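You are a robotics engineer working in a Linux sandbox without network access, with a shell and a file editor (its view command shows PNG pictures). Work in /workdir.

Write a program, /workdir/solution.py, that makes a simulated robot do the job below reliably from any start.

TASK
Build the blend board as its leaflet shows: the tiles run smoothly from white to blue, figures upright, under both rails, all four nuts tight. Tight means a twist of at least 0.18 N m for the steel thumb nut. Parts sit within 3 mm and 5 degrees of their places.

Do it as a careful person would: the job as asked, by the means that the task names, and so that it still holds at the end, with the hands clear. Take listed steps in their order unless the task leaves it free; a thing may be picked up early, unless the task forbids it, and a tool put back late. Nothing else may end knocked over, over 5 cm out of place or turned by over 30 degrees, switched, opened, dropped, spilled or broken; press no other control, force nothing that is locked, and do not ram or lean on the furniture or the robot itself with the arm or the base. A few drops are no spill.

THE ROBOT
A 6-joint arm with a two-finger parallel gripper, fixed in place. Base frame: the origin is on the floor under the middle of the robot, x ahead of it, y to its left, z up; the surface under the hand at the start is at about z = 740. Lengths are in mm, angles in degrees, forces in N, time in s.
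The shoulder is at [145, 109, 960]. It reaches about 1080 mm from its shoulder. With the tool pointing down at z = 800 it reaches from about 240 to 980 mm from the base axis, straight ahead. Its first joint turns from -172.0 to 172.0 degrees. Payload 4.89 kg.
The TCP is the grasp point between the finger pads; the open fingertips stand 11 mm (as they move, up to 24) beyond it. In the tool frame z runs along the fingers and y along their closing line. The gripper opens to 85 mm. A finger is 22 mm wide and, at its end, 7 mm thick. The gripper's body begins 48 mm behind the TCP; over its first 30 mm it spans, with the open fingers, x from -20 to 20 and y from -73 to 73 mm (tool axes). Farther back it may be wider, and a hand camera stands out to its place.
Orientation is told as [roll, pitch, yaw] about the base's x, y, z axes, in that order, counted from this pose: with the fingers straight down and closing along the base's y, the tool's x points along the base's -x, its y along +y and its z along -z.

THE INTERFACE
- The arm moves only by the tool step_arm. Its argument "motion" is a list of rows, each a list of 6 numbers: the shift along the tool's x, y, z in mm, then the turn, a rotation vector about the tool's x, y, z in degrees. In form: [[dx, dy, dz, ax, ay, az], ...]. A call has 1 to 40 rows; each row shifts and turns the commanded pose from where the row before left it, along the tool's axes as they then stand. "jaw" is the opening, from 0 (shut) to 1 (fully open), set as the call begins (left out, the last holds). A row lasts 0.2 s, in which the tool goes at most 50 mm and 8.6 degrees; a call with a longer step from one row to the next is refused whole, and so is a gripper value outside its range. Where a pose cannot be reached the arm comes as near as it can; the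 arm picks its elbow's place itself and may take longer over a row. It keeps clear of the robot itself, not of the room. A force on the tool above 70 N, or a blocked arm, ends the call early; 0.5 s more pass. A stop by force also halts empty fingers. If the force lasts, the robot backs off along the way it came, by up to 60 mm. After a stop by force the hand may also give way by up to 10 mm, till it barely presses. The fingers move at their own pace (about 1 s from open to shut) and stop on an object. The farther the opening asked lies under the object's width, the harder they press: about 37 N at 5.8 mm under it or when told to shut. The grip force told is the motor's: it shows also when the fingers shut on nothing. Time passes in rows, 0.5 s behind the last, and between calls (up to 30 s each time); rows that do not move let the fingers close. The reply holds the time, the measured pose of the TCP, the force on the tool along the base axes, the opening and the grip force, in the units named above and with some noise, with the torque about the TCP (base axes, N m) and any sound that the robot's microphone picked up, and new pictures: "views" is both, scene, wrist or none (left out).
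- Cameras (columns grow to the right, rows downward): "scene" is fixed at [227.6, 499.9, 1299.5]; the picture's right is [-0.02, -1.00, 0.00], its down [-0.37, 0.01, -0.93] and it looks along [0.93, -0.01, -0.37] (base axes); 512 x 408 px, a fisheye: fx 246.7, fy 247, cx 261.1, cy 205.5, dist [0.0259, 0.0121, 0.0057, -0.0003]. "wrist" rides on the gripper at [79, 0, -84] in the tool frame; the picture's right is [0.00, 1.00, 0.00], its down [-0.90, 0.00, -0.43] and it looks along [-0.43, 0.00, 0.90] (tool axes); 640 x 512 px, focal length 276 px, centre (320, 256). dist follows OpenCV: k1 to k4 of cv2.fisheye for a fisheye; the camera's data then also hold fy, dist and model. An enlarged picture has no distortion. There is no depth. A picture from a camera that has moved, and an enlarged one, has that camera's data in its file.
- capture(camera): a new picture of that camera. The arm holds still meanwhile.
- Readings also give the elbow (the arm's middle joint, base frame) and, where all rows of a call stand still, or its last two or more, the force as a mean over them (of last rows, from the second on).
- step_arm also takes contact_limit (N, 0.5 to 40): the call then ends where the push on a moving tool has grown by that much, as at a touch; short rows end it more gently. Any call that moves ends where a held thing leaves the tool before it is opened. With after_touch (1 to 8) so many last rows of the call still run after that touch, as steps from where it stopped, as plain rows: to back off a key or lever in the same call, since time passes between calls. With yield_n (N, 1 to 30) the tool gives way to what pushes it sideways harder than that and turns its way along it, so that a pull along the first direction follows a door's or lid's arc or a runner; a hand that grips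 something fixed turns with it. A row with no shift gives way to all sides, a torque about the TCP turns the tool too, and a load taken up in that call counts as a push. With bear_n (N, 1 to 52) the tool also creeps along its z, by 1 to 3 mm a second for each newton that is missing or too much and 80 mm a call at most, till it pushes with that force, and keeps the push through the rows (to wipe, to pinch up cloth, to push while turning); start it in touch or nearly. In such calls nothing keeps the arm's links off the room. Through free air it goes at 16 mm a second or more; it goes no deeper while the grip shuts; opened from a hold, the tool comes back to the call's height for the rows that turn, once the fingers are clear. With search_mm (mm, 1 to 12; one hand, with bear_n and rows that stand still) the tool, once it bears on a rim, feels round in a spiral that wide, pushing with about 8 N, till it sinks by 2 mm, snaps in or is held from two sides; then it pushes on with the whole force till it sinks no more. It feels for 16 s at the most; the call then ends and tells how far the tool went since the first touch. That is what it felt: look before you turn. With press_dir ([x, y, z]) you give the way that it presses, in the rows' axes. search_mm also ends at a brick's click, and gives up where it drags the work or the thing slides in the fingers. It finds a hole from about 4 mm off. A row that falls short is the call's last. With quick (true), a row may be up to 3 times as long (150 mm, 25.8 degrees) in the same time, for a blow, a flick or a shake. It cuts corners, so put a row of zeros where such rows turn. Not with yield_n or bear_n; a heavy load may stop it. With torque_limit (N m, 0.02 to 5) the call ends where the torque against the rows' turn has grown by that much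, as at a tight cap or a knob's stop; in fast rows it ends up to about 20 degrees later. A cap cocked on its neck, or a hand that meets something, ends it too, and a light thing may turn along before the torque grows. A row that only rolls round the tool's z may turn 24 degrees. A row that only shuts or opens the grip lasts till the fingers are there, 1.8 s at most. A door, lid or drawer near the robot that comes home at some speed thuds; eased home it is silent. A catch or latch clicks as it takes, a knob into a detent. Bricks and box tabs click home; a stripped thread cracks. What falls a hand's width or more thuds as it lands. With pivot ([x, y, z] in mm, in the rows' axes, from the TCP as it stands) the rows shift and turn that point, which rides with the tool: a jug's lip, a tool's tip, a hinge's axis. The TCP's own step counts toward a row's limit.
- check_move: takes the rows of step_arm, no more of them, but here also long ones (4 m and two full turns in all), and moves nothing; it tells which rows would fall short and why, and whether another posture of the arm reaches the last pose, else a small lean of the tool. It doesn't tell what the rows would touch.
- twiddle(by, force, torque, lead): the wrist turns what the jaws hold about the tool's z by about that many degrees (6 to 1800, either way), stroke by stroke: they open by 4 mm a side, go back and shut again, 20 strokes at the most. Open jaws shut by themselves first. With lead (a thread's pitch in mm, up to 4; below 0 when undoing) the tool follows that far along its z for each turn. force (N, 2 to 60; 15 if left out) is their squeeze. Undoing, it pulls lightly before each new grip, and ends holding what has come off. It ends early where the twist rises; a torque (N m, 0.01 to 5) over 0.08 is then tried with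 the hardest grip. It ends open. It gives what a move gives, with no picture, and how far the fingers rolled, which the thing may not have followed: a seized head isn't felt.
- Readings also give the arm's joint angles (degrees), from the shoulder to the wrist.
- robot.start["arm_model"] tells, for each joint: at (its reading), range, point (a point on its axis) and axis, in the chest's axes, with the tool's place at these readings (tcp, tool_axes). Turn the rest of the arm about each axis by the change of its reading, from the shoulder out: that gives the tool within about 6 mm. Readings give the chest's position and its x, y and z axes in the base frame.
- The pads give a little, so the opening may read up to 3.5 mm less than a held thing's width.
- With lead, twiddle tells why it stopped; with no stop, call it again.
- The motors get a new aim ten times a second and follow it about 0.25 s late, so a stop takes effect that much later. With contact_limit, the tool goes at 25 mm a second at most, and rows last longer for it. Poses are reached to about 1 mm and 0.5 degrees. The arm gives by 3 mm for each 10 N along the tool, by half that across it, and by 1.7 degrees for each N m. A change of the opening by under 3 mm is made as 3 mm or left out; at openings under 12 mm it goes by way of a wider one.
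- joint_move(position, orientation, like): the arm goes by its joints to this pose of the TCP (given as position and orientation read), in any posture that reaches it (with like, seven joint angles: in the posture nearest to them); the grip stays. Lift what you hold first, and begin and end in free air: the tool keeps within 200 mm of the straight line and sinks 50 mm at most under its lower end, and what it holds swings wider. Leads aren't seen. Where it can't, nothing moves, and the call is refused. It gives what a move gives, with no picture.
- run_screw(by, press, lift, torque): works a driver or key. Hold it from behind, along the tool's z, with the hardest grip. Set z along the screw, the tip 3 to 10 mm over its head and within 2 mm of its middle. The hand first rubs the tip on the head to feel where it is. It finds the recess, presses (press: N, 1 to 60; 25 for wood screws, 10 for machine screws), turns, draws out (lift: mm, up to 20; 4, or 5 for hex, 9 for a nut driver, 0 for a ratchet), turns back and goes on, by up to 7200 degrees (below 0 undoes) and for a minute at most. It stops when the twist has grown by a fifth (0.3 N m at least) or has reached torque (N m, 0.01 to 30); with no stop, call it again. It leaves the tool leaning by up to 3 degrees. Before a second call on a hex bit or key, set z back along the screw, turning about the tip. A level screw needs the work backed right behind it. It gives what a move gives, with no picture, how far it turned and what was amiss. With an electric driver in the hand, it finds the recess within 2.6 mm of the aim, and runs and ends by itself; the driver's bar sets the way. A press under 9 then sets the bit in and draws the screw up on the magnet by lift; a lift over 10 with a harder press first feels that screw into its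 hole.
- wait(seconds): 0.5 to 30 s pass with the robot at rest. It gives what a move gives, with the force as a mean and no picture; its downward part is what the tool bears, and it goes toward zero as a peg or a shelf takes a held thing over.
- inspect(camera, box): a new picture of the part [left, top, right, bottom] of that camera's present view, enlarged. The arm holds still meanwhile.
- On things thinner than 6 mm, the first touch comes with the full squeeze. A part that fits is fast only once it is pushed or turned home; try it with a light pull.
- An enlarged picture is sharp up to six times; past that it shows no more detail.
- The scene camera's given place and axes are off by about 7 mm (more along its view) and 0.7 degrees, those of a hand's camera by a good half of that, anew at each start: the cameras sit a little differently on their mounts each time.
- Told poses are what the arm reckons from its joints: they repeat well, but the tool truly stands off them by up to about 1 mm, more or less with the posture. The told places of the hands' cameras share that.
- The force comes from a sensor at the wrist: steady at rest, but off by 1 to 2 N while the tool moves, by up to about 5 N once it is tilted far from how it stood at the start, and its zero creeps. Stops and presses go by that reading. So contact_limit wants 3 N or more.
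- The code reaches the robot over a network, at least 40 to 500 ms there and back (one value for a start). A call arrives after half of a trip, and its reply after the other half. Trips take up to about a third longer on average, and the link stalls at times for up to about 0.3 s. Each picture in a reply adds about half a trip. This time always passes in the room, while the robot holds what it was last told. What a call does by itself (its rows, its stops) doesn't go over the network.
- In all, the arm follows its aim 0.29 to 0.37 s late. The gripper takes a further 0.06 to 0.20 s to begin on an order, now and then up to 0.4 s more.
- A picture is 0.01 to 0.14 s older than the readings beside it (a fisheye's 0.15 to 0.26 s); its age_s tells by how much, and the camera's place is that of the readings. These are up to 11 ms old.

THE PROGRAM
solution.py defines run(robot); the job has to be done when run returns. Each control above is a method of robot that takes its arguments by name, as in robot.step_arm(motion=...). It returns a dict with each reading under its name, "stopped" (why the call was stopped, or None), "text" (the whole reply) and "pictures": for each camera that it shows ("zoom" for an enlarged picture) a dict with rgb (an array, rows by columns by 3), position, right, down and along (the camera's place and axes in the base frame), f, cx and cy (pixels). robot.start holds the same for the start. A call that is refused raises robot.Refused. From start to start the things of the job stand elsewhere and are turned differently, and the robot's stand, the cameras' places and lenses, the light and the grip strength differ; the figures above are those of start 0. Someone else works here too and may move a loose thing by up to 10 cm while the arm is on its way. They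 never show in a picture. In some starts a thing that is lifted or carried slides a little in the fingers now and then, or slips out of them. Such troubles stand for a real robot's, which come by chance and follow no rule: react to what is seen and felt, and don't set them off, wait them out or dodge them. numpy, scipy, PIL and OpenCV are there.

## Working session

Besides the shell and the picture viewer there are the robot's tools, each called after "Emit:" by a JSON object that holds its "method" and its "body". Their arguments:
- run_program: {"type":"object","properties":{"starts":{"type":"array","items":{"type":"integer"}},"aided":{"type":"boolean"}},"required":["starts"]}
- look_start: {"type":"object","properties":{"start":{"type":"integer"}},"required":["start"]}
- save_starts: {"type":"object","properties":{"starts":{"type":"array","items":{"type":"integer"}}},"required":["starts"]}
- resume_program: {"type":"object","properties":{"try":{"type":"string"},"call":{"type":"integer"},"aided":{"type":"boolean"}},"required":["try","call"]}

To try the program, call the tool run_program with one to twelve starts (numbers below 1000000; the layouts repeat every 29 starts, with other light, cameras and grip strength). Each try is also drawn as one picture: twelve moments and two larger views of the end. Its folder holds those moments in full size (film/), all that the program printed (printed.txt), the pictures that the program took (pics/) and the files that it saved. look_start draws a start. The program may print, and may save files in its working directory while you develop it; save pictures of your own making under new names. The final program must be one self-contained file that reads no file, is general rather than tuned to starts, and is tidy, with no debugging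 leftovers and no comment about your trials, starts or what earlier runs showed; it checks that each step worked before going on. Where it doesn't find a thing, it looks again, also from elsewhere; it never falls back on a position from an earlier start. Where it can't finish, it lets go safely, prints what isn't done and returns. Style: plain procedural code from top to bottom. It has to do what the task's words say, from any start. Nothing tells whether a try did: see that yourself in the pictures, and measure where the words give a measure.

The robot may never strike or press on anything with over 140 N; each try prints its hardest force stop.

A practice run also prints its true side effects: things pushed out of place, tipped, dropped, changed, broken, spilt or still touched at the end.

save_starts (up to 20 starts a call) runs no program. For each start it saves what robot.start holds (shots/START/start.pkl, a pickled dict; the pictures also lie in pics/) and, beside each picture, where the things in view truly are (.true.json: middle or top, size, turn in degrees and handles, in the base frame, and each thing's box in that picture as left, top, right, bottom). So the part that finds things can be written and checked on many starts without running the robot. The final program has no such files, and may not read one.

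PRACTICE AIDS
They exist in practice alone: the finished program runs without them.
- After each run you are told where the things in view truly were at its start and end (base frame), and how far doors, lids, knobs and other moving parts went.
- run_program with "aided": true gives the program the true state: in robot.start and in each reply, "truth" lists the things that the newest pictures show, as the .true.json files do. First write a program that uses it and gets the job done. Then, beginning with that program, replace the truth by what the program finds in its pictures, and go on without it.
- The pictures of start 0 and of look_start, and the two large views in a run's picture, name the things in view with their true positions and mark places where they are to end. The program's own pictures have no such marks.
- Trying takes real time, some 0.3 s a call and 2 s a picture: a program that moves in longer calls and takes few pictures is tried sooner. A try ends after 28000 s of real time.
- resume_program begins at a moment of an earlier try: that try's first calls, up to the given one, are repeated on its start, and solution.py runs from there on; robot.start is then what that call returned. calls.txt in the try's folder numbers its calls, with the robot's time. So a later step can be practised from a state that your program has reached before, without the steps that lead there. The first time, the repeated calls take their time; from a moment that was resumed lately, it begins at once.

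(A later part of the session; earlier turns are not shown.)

View /tmp/a.png

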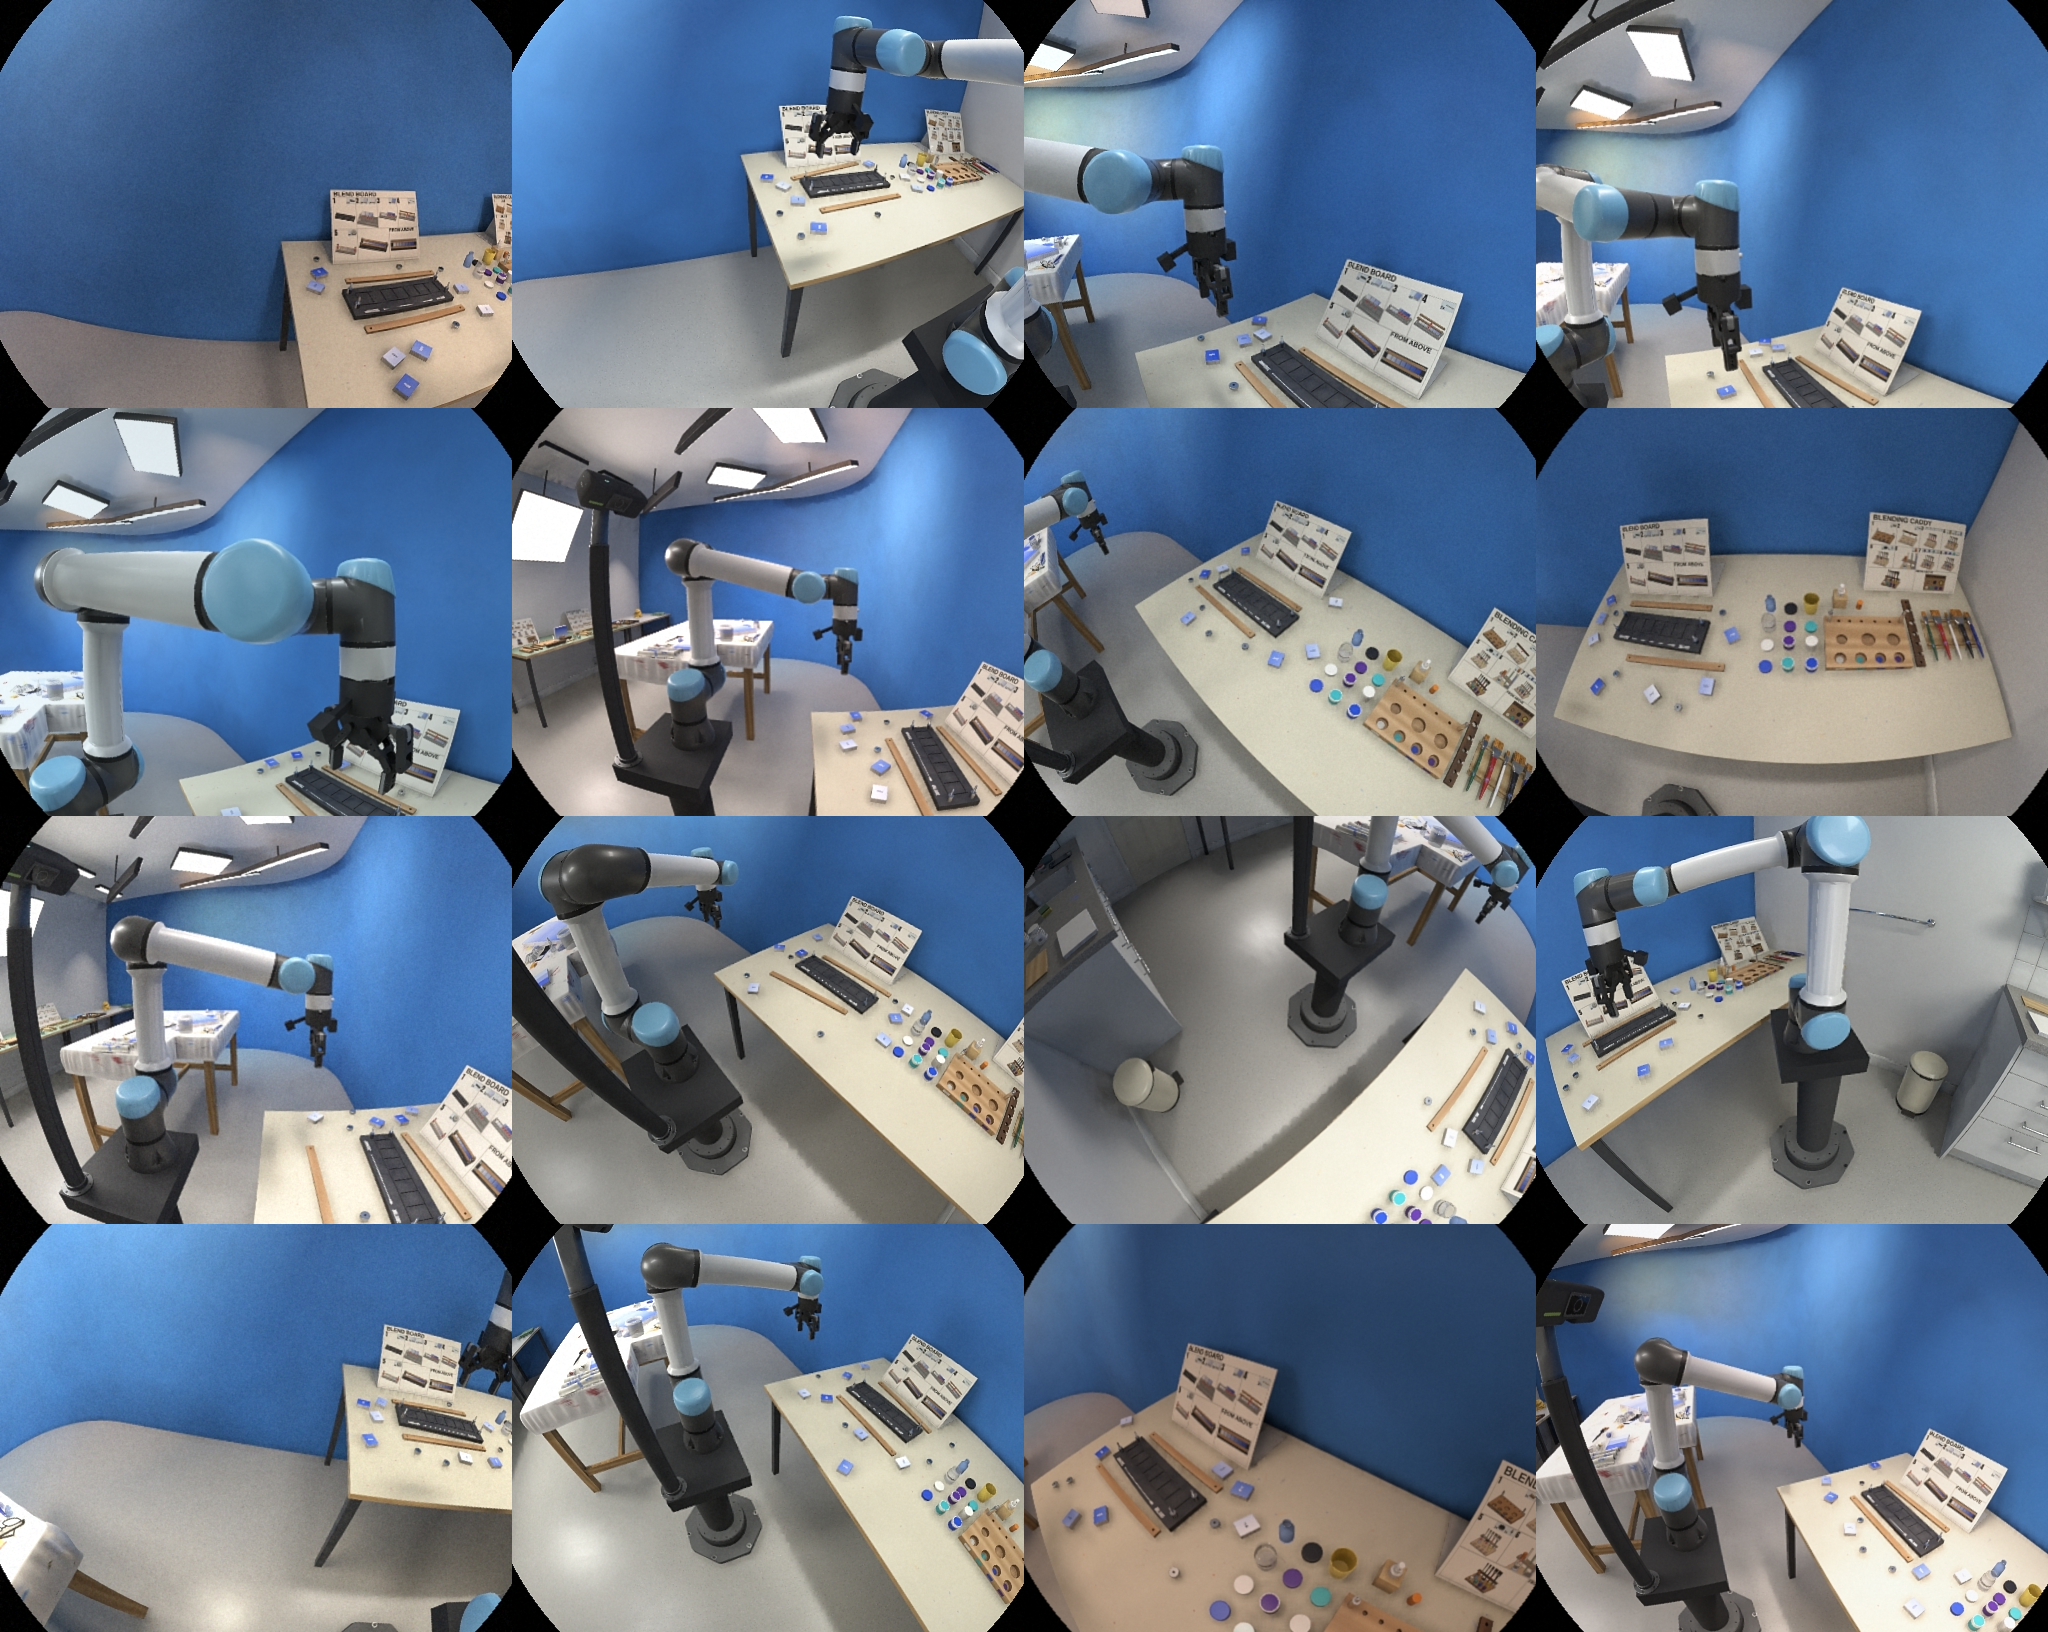

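View /tmp/b.png

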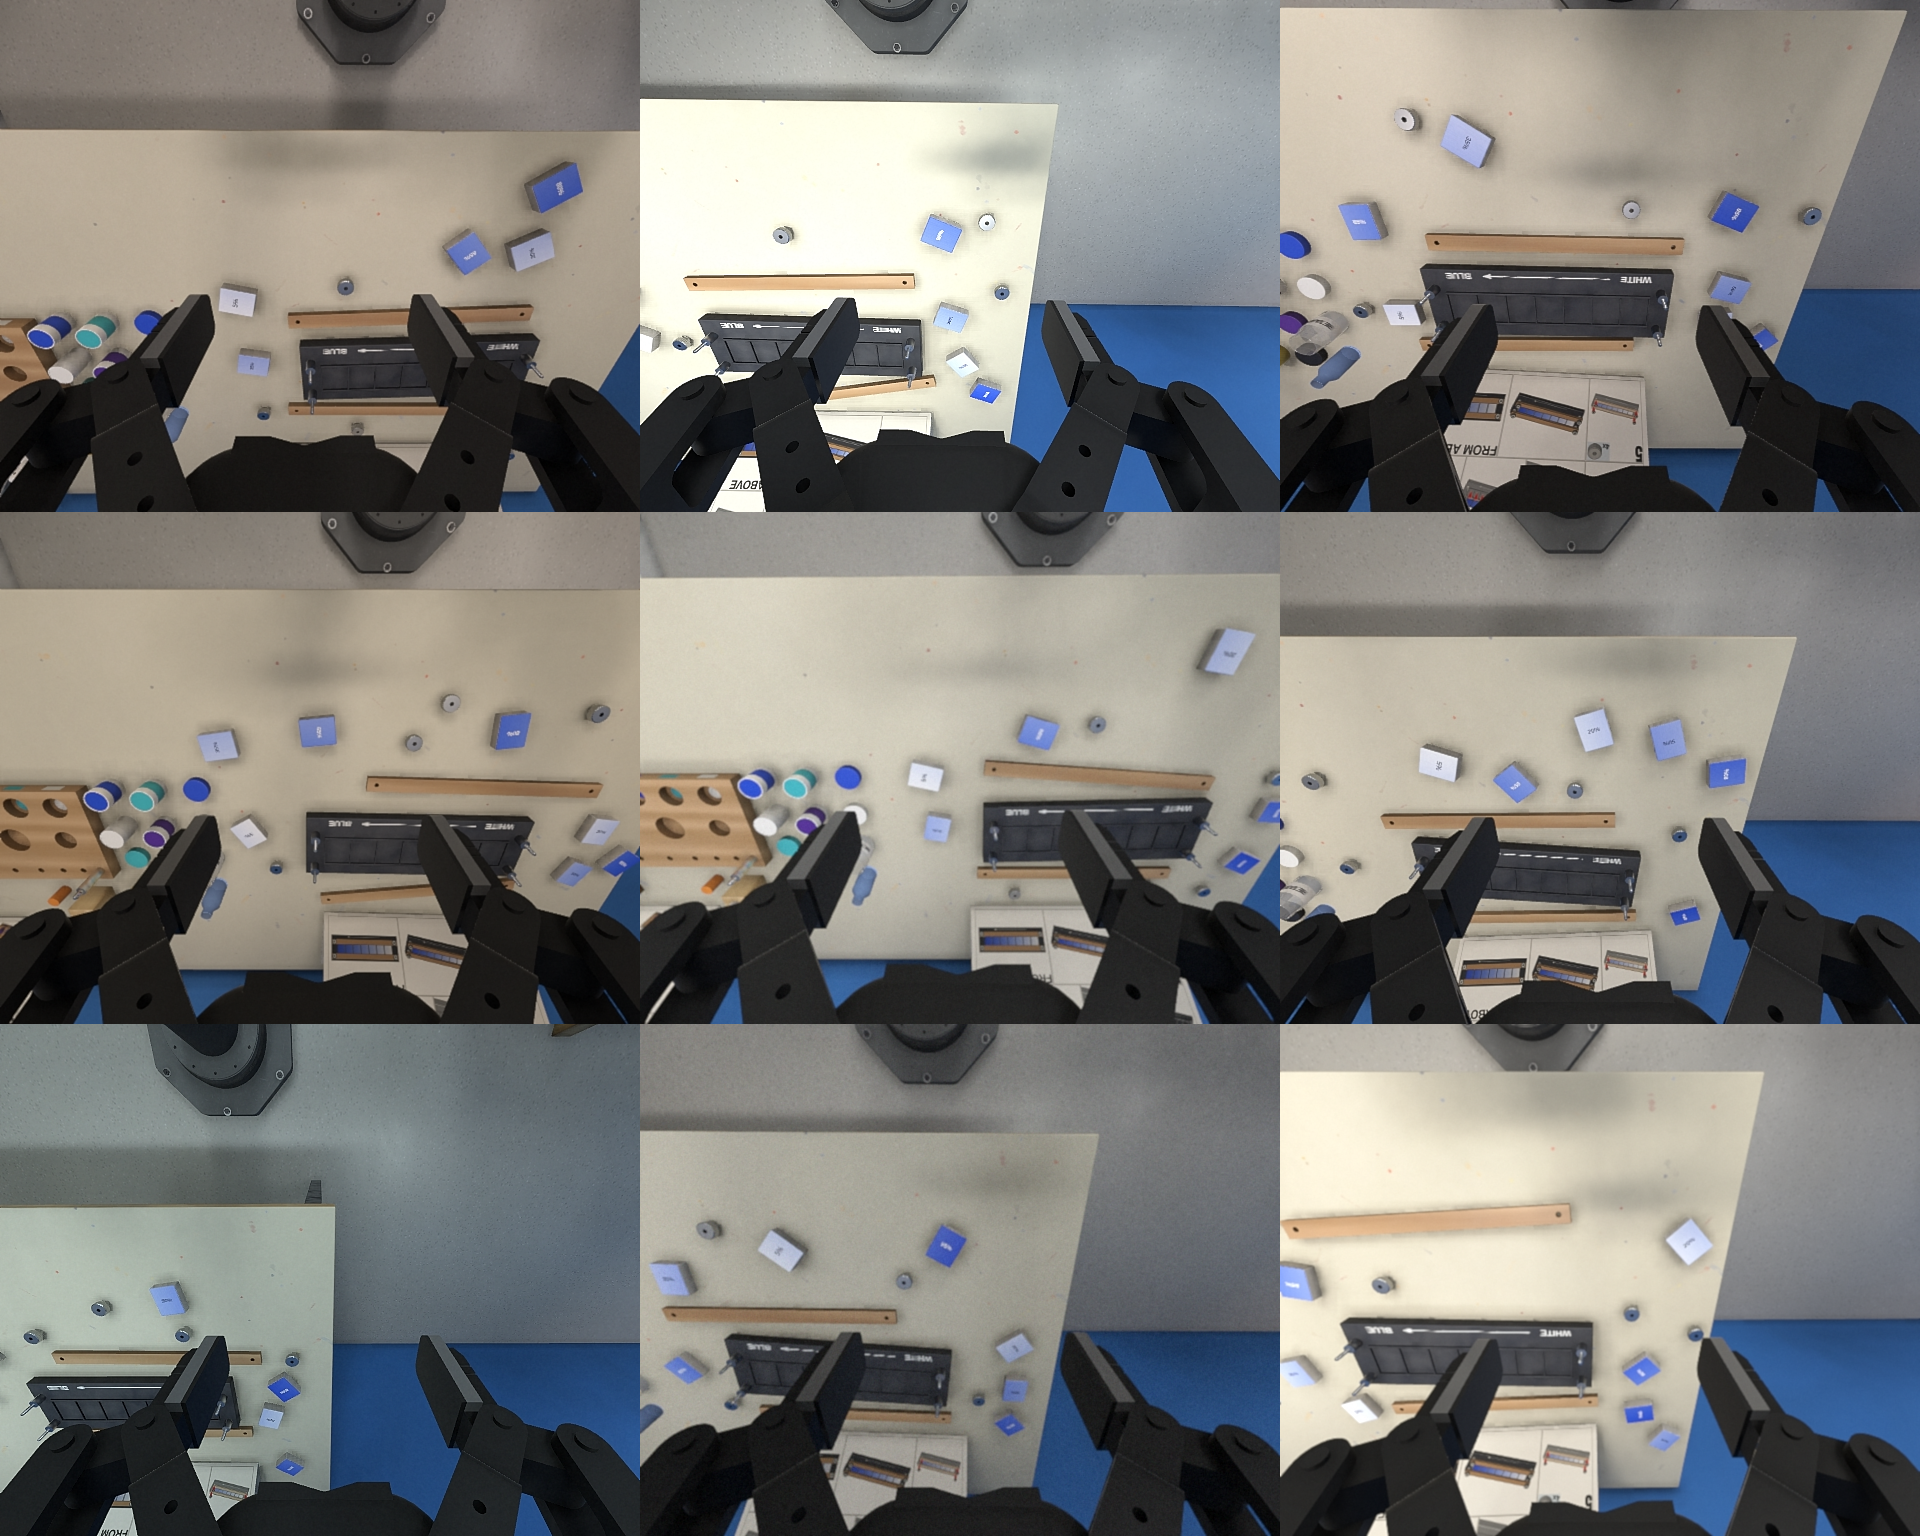

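Emit:
{"method": "save_starts", "body": {"starts": [16,17,18,19,20,21,22,23,24,25,26,27,28,29,30,40]}}

```text
shots/16: start.pkl, pics/000_scene.true.json, pics/000_wrist.true.json
shots/17: start.pkl, pics/000_scene.true.json, pics/000_wrist.true.json
shots/18: start.pkl, pics/000_scene.true.json, pics/000_wrist.true.json
shots/19: start.pkl, pics/000_scene.true.json, pics/000_wrist.true.json
shots/20: start.pkl, pics/000_scene.true.json, pics/000_wrist.true.json
shots/21: start.pkl, pics/000_scene.true.json, pics/000_wrist.true.json
shots/22: start.pkl, pics/000_scene.true.json, pics/000_wrist.true.json
shots/23: start.pkl, pics/000_scene.true.json, pics/000_wrist.true.json
shots/24: start.pkl, pics/000_scene.true.json, pics/000_wrist.true.json
shots/25: start.pkl, pics/000_scene.true.json, pics/000_wrist.true.json
shots/26: start.pkl, pics/000_scene.true.json, pics/000_wrist.true.json
shots/27: start.pkl, pics/000_scene.true.json, pics/000_wrist.true.json
shots/28: start.pkl, pics/000_scene.true.json, pics/000_wrist.true.json
shots/29: start.pkl, pics/000_scene.true.json, pics/000_wrist.true.json
shots/30: start.pkl, pics/000_scene.true.json, pics/000_wrist.true.json
shots/40: start.pkl, pics/000_scene.true.json, pics/000_wrist.true.json
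```

```bash
mkdir -p /workdir/dev; cd /workdir; cat > dev/common.py <<'EOF'
import numpy as np, cv2, pickle
from scipy.spatial.transform import Rotation as Rot
R0 = np.diag([-1.0, 1.0, -1.0])
def rot_of(o):
    return Rot.from_euler('xyz', o, degrees=True).as_matrix() @ R0
class A: pass
def init(robot):
    a=A(); a.r=robot; a.last=robot.start; a.p=np.array(robot.start['position'],float); a.R=rot_of(robot.start['orientation']); return a
def rows_to(p0,R0_,p1,R1,step=45,turn=8):
    rv=Rot.from_matrix(R0_.T@R1).as_rotvec(degrees=True)
    n=int(max(1,np.ceil(np.linalg.norm(p1-p0)/step),np.ceil(np.linalg.norm(rv)/turn)))
    rows=[];R=R0_.copy();d=(p1-p0)/n
    for i in range(n):
        rows.append([*(R.T@d),*(rv/n)]); R=R@Rot.from_rotvec(rv/n,degrees=True).as_matrix()
    return [[float(x) for x in r] for r in rows]
def go(a,p,o,step=45,**kw):
    p=np.array(p,float);R=rot_of(o)
    rows=rows_to(a.p,a.R,p,R,step)
    for i in range(0,len(rows),40):
        a.last=a.r.step_arm(motion=rows[i:i+40],**kw)
    a.p,a.R=p,R
    print('go',p,o,'->',a.last['position'],a.last['orientation'],a.last['stopped'],a.last['force'],a.last['grip_width'],a.last['joint angles'])
    return a.last
EOF
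cat dev/common.py > solution.py; cat >> solution.py <<'EOF'
def run(robot):
    a=init(robot)
    go(a,[780,0,1050],[0,-25,0])
    r=robot.capture(camera='wrist'); print(r['text']); print(r.keys())
    r=robot.inspect(camera='wrist',box=[160,100,480,356]); print(r['text']); print({k:(v if k!='rgb' else v.shape) for k,v in r['pictures']['zoom'].items()})
    go(a,[850,0,1000],[0,-60,0])
    r=robot.capture(camera='wrist')
    r=robot.inspect(camera='wrist',box=[160,60,480,316])
    go(a,[800,12,900],[0,25,0])
    r=robot.capture(camera='wrist')
    r=robot.inspect(camera='wrist',box=[0,100,320,356])
    r=robot.inspect(camera='wrist',box=[320,100,640,356])
    print(r.get('truth'))
    go(a,[575,57,830],[0,0,0])
    r=robot.capture(camera='wrist')
    r=robot.inspect(camera='wrist',box=[240,190,400,318])
    go(a,[633,-116,810],[0,0,0])
    r=robot.capture(camera='wrist')
    r=robot.inspect(camera='wrist',box=[266,220,374,306])
    print(r['text'])
EOF
```

```text
(no output)
```

Emit:
{"method": "run_program", "body": {"starts": [0], "aided": true}}

```text
start 0: the program ran to its end; ended at 12 s after 16 calls; force stops 0; side effects: none; picture: runs/004_start0/film.png
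truly, at the start (base frame, mm): blend board middle [801.0, 12.0, 772.0], turned -88.0 degrees; canvas tile middle [658.0, -283.0, 749.0], turned 167.0 degrees; canvas tile middle [572.0, 148.0, 749.0], turned -152.0 degrees; canvas tile middle [790.0, -271.0, 749.0], turned 169.0 degrees; canvas tile middle [890.0, 299.0, 749.0], turned -36.0 degrees; canvas tile middle [575.0, 57.0, 749.0], turned -49.0 degrees; canvas tile middle [483.0, 150.0, 749.0], turned 33.0 degrees; canvas tile middle [970.0, 270.0, 749.0], turned 21.0 degrees; clamp rail middle [920.0, -19.0, 745.0], turned -90.0 degrees; clamp rail middle [693.0, -9.0, 745.0], turned -88.0 degrees; steel thumb nut middle [1066.0, 260.0, 747.0], turned 12.0 degrees; steel thumb nut middle [633.0, -116.0, 747.0], turned 140.0 degrees; steel thumb nut middle [977.0, -77.0, 747.0], turned -132.0 degrees; steel thumb nut middle [928.0, -266.0, 747.0], turned -95.0 degrees; blue pot lid middle [705.0, -436.0, 746.0], turned -90.0 degrees
truly, at the end (base frame, mm): blend board middle [801.0, 12.0, 772.0], turned -88.0 degrees; canvas tile middle [658.0, -283.0, 749.0], turned 167.0 degrees; canvas tile middle [572.0, 148.0, 749.0], turned -152.0 degrees; canvas tile middle [790.0, -271.0, 749.0], turned 169.0 degrees; canvas tile middle [890.0, 299.0, 749.0], turned -36.0 degrees; canvas tile middle [575.0, 57.0, 749.0], turned -49.0 degrees; canvas tile middle [483.0, 150.0, 749.0], turned 33.0 degrees; canvas tile middle [970.0, 270.0, 749.0], turned 21.0 degrees; clamp rail middle [920.0, -19.0, 745.0], turned -90.0 degrees; clamp rail middle [693.0, -9.0, 745.0], turned -88.0 degrees; steel thumb nut middle [633.0, -116.0, 747.0], turned 140.0 degrees; steel thumb nut middle [928.0, -266.0, 747.0],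 turned -95.0 degrees; blue pot lid middle [705.0, -436.0, 746.0], turned -90.0 degrees; teal paint pot middle [705.0, -508.0, 762.0], turned -90.0 degrees; purple paint pot middle [781.0, -508.0, 762.0], turned -90.0 degrees; small mist bottle middle [933.0, -436.0, 777.0], turned -90.0 degrees
, 640, 3)}
go [ 850.    0. 1000.] [0, -60, 0] -> [849.7, 0.5, 1000.1] [0.0, -59.9, 0.1] None [0.3, -0.6, -0.8] 85.1 [-13.3, 33.8, 0.0, 101.3, 194.2, 78.4, -6.8]
go [800.  12. 900.] [0, 25, 0] -> [800.3, 12.7, 900.1] [0.1, 25.0, 0.0] None [-0.5, -0.5, 1.0] 85.1 [-8.3, 55.6, 0.0, 40.1, 70.9, 93.4, -7.6]
[{'name': 'blend board', 'centre': [801.0, 12.0, 772.0], 'size': [400.0, 130.0, 64.0], 'yaw': -88.0, 'tilt': 0, 'foot_top_z': [740.0, 804.0]}, {'name': 'canvas tile', 'centre': [658.0, -283.0, 749.0], 'size': [44.0, 54.0, 18.0], 'yaw': 167.0, 'tilt': 0, 'foot_top_z': [740.0, 758.0]}, {'name': 'canvas tile', 'centre': [572.0, 148.0, 749.0], 'size': [44.0, 54.0, 18.0], 'yaw': -152.0, 'tilt': 0, 'foot_top_z': [740.0, 758.0]}, {'name': 'canvas tile', 'centre': [790.0, -271.0, 749.0], 'size': [44.0, 54.0, 18.0], 'yaw': 169.0, 'tilt': 0, 'foot_top_z': [740.0, 758.0]}, {'name': 'canvas tile', 'centre': [890.0, 299.0, 749.0], 'size': [44.0, 54.0, 18.0], 'yaw': -36.0, 'tilt': 0, 'foot_top_z': [740.0, 758.0]}, {'name': 'canvas tile', 'centre': [575.0, 57.0, 749.0], 'size': [44.0, 54.0, 18.0], 'yaw': -49.0, 'tilt': 0, 'foot_top_z': [740.0, 758.0]}, {'name': 'canvas tile', 'centre': [483.0, 150.0, 749.0], 'size': [44.0, 54.0, 18.0], 'yaw': 33.0, 'tilt': 0, 'foot_top_z': [740.0, 758.0]}, {'name': 'canvas tile', 'centre': [970.0, 270.0, 749.0], 'size': [44.0, 54.0, 18.0], 'yaw': 21.0, 'tilt': 0, 'foot_top_z': [740.0, 758.0]}, {'name': 'clamp rail', 'centre': [920.0, -19.0, 745.0], 'size': [396.0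, 26.0, 10.0], 'yaw': -90.0, 'tilt': 0, 'foot_top_z': [740.0, 750.0]}, {'name': 'clamp rail', 'centre': [693.0, -9.0, 745.0], 'size': [396.0, 26.0, 10.0], 'yaw': -88.0, 'tilt': 0, 'foot_top_z': [740.0, 750.0]}, {'name': 'steel thumb nut', 'centre': [633.0, -116.0, 747.0], 'size': [26.0, 26.0, 15.0], 'yaw': 140.0, 'tilt': 0, 'foot_top_z': [740.0, 755.0]}, {'name': 'steel thumb nut', 'centre': [928.0, -266.0, 747.0], 'size': [26.0, 26.0, 15.0], 'yaw': -95.0, 'tilt': 0, 'foot_top_z': [740.0, 755.0]}, {'name': 'blend board leaflet', 'centre': [1129.0, -10.0, 873.0], 'size': [420.0, 193.0, 265.0], 'yaw': -90.0, 'tilt': 0, 'foot_top_z': [740.0, 1005.0]}]
go [575.  57. 830.] [0, 0, 0] -> [574.3, 57.9, 831.0] [0.0, -0.3, -0.1] None [0.4, 0.0, -0.1] 85.1 [-8.6, 18.6, 0.0, 119.2, 138.1, 90.0, -8.5]
go [ 633. -116.  810.] [0, 0, 0] -> [632.7, -116.1, 810.3] [0.1, 0.0, -0.1] None [-0.1, -0.5, -0.5] 85.1 [-24.7, 27.8, 0.0, 108.5, 136.3, 89.9, -24.6]
5.93 times; it has an f, cx and cy of its own
```

```bash
cd /workdir; ls -R runs/004_start0; cat runs/004_start0/printed.txt | cut -c1-600 | head -70; cat runs/004_start0/calls.txt | cut -c1-200
```

```text
runs/004_start0:
calls.txt
film
film.png
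pics
printed.txt
solution.py

runs/004_start0/film:
00_0s.png
01_0s.png
02_0s.png
03_8s.png
04_8s.png
05_8s.png
06_8s.png
07_8s.png
08_8s.png
09_12s.png
10_12s.png
11_12s.png

runs/004_start0/pics:
000_scene.json
000_scene.png
000_wrist.json
000_wrist.png
002_wrist.json
002_wrist.png
003_zoom.json
003_zoom.png
005_wrist.json
005_wrist.png
006_zoom.json
006_zoom.png
009_wrist.json
009_wrist.png
010_zoom.json
010_zoom.png
011_zoom.json
011_zoom.png
013_wrist.json
013_wrist.png
014_zoom.json
014_zoom.png
016_wrist.json
016_wrist.png
017_zoom.json
017_zoom.png
go [ 780.    0. 1050.] [0, -25, 0] -> [780.1, 1.1, 1050.1] [-0.2, -24.9, 0.0] None [0.5, -0.8, -0.6] 85.1 [-12.4, 19.7, 0.0, 89.9, 134.1, 85.0, -11.2]
taken
dict_keys(['stopped', 'text', 'taken', 'truth', 'pictures'])
2.00 times; it has an f, cx and cy of its own
{'position': array([ 672.3,    1.4, 1092.3]), 'right': array([ 6.0e-04,  1.0e+00, -1.6e-03]), 'down': array([0.6367, 0.0009, 0.7711]), 'along': array([ 0.7711, -0.0014, -0.6367]), 'f': 552.2, 'cx': 320.0, 'cy': 312.0, 'age_s': 0.037, 'rgb': (512, 640, 3)}
go [ 850.    0. 1000.] [0, -60, 0] -> [849.7, 0.5, 1000.1] [0.0, -59.9, 0.1] None [0.3, -0.6, -0.8] 85.1 [-13.3, 33.8, 0.0, 101.3, 194.2, 78.4, -6.8]
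go [800.  12. 900.] [0, 25, 0] -> [800.3, 12.7, 900.1] [0.1, 25.0, 0.0] None [-0.5, -0.5, 1.0] 85.1 [-8.3, 55.6, 0.0, 40.1, 70.9, 93.4, -7.6]
[{'name': 'blend board', 'centre': [801.0, 12.0, 772.0], 'size': [400.0, 130.0, 64.0], 'yaw': -88.0, 'tilt': 0, 'foot_top_z': [740.0, 804.0]}, {'name': 'canvas tile', 'centre': [658.0, -283.0, 749.0], 'size': [44.0, 54.0, 18.0], 'yaw': 167.0, 'tilt': 0, 'foot_top_z': [740.0, 758.0]}, {'name': 'canvas tile', 'centre': [572.0, 148.0, 749.0], 'size': [44.0, 54.0, 18.0], 'yaw': -152.0, 'tilt': 0, 'foot_top_z': [740.0, 758.0]}, {'name': 'canvas tile', 'centre': [790.0, -271.0, 749.0], 'size': [44.0, 54.0, 18.0], 'yaw': 169.0, 'tilt': 0, 'foot_top_z': [740.0, 758.0]}, {'name': 'canvas tile', 'centre
go [575.  57. 830.] [0, 0, 0] -> [574.3, 57.9, 831.0] [0.0, -0.3, -0.1] None [0.4, 0.0, -0.1] 85.1 [-8.6, 18.6, 0.0, 119.2, 138.1, 90.0, -8.5]
go [ 633. -116.  810.] [0, 0, 0] -> [632.7, -116.1, 810.3] [0.1, 0.0, -0.1] None [-0.1, -0.5, -0.5] 85.1 [-24.7, 27.8, 0.0, 108.5, 136.3, 89.9, -24.6]
5.93 times; it has an f, cx and cy of its own
1 2.4 s step_arm
2 2.5 s capture
3 2.6 s inspect
4 4.3 s step_arm
5 4.4 s capture
6 4.5 s inspect
7 7.5 s step_arm
8 7.6 s capture
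9 7.7 s inspect
10 7.8 s inspect
11 9.7 s step_arm
12 9.8 s capture
13 9.9 s inspect
14 11.6 s step_arm
15 11.7 s capture
16 11.8 s inspect
```

View /workdir/runs/004_start0/film.png

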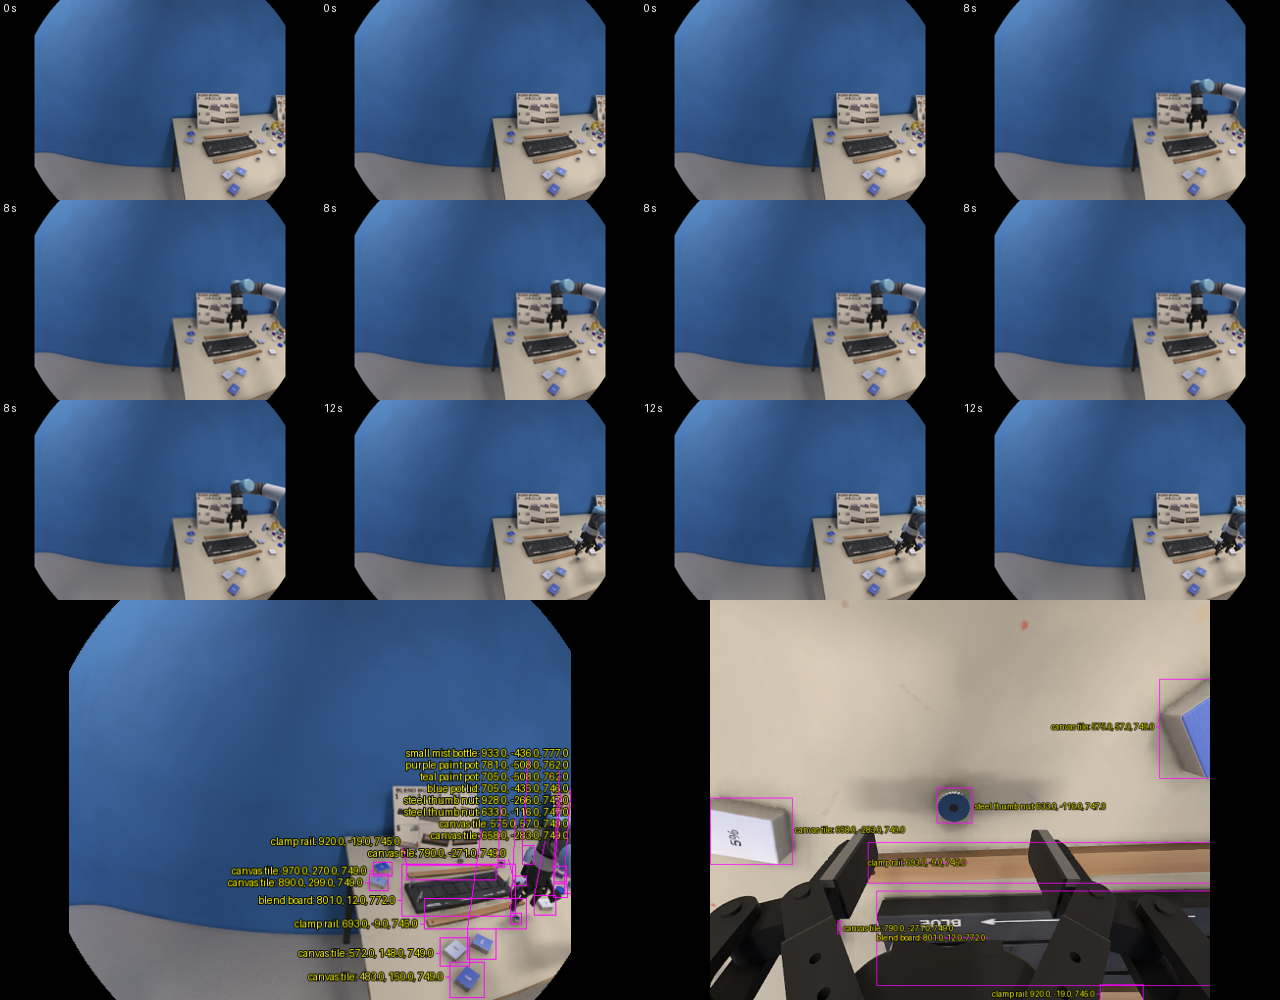

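```bash
cd /workdir; cat > dev/mont.py <<'EOF'
import sys
from PIL import Image, ImageDraw
# usage: mont.py out cols scale rot files...
out,cols,scale,rot=sys.argv[1],int(sys.argv[2]),float(sys.argv[3]),int(sys.argv[4])
fs=sys.argv[5:]
ims=[Image.open(f).convert('RGB').rotate(rot,expand=True) for f in fs]
ims=[i.resize((int(i.width*scale),int(i.height*scale)),Image.LANCZOS) for i in ims]
w=max(i.width for i in ims);h=max(i.height for i in ims)
W=Image.new('RGB',(w*cols,h*((len(ims)+cols-1)//cols)))
for k,(i,f) in enumerate(zip(ims,fs)):
    ImageDraw.Draw(i).text((3,3),'/'.join(f.split('/')[-3::2]),fill=(255,0,0))
    W.paste(i,(w*(k%cols),h*(k//cols)))
W.save(out)
EOF
P=runs/004_start0/pics; python3 dev/mont.py /tmp/a.png 2 1.5 180 $P/003_zoom.png $P/005_wrist.png $P/006_zoom.png $P/002_wrist.png; python3 dev/mont.py /tmp/b.png 3 1 180 $P/009_wrist.png $P/011_zoom.png $P/010_zoom.png $P/013_wrist.png $P/014_zoom.png $P/017_zoom.png
```

```text
(no output)
```

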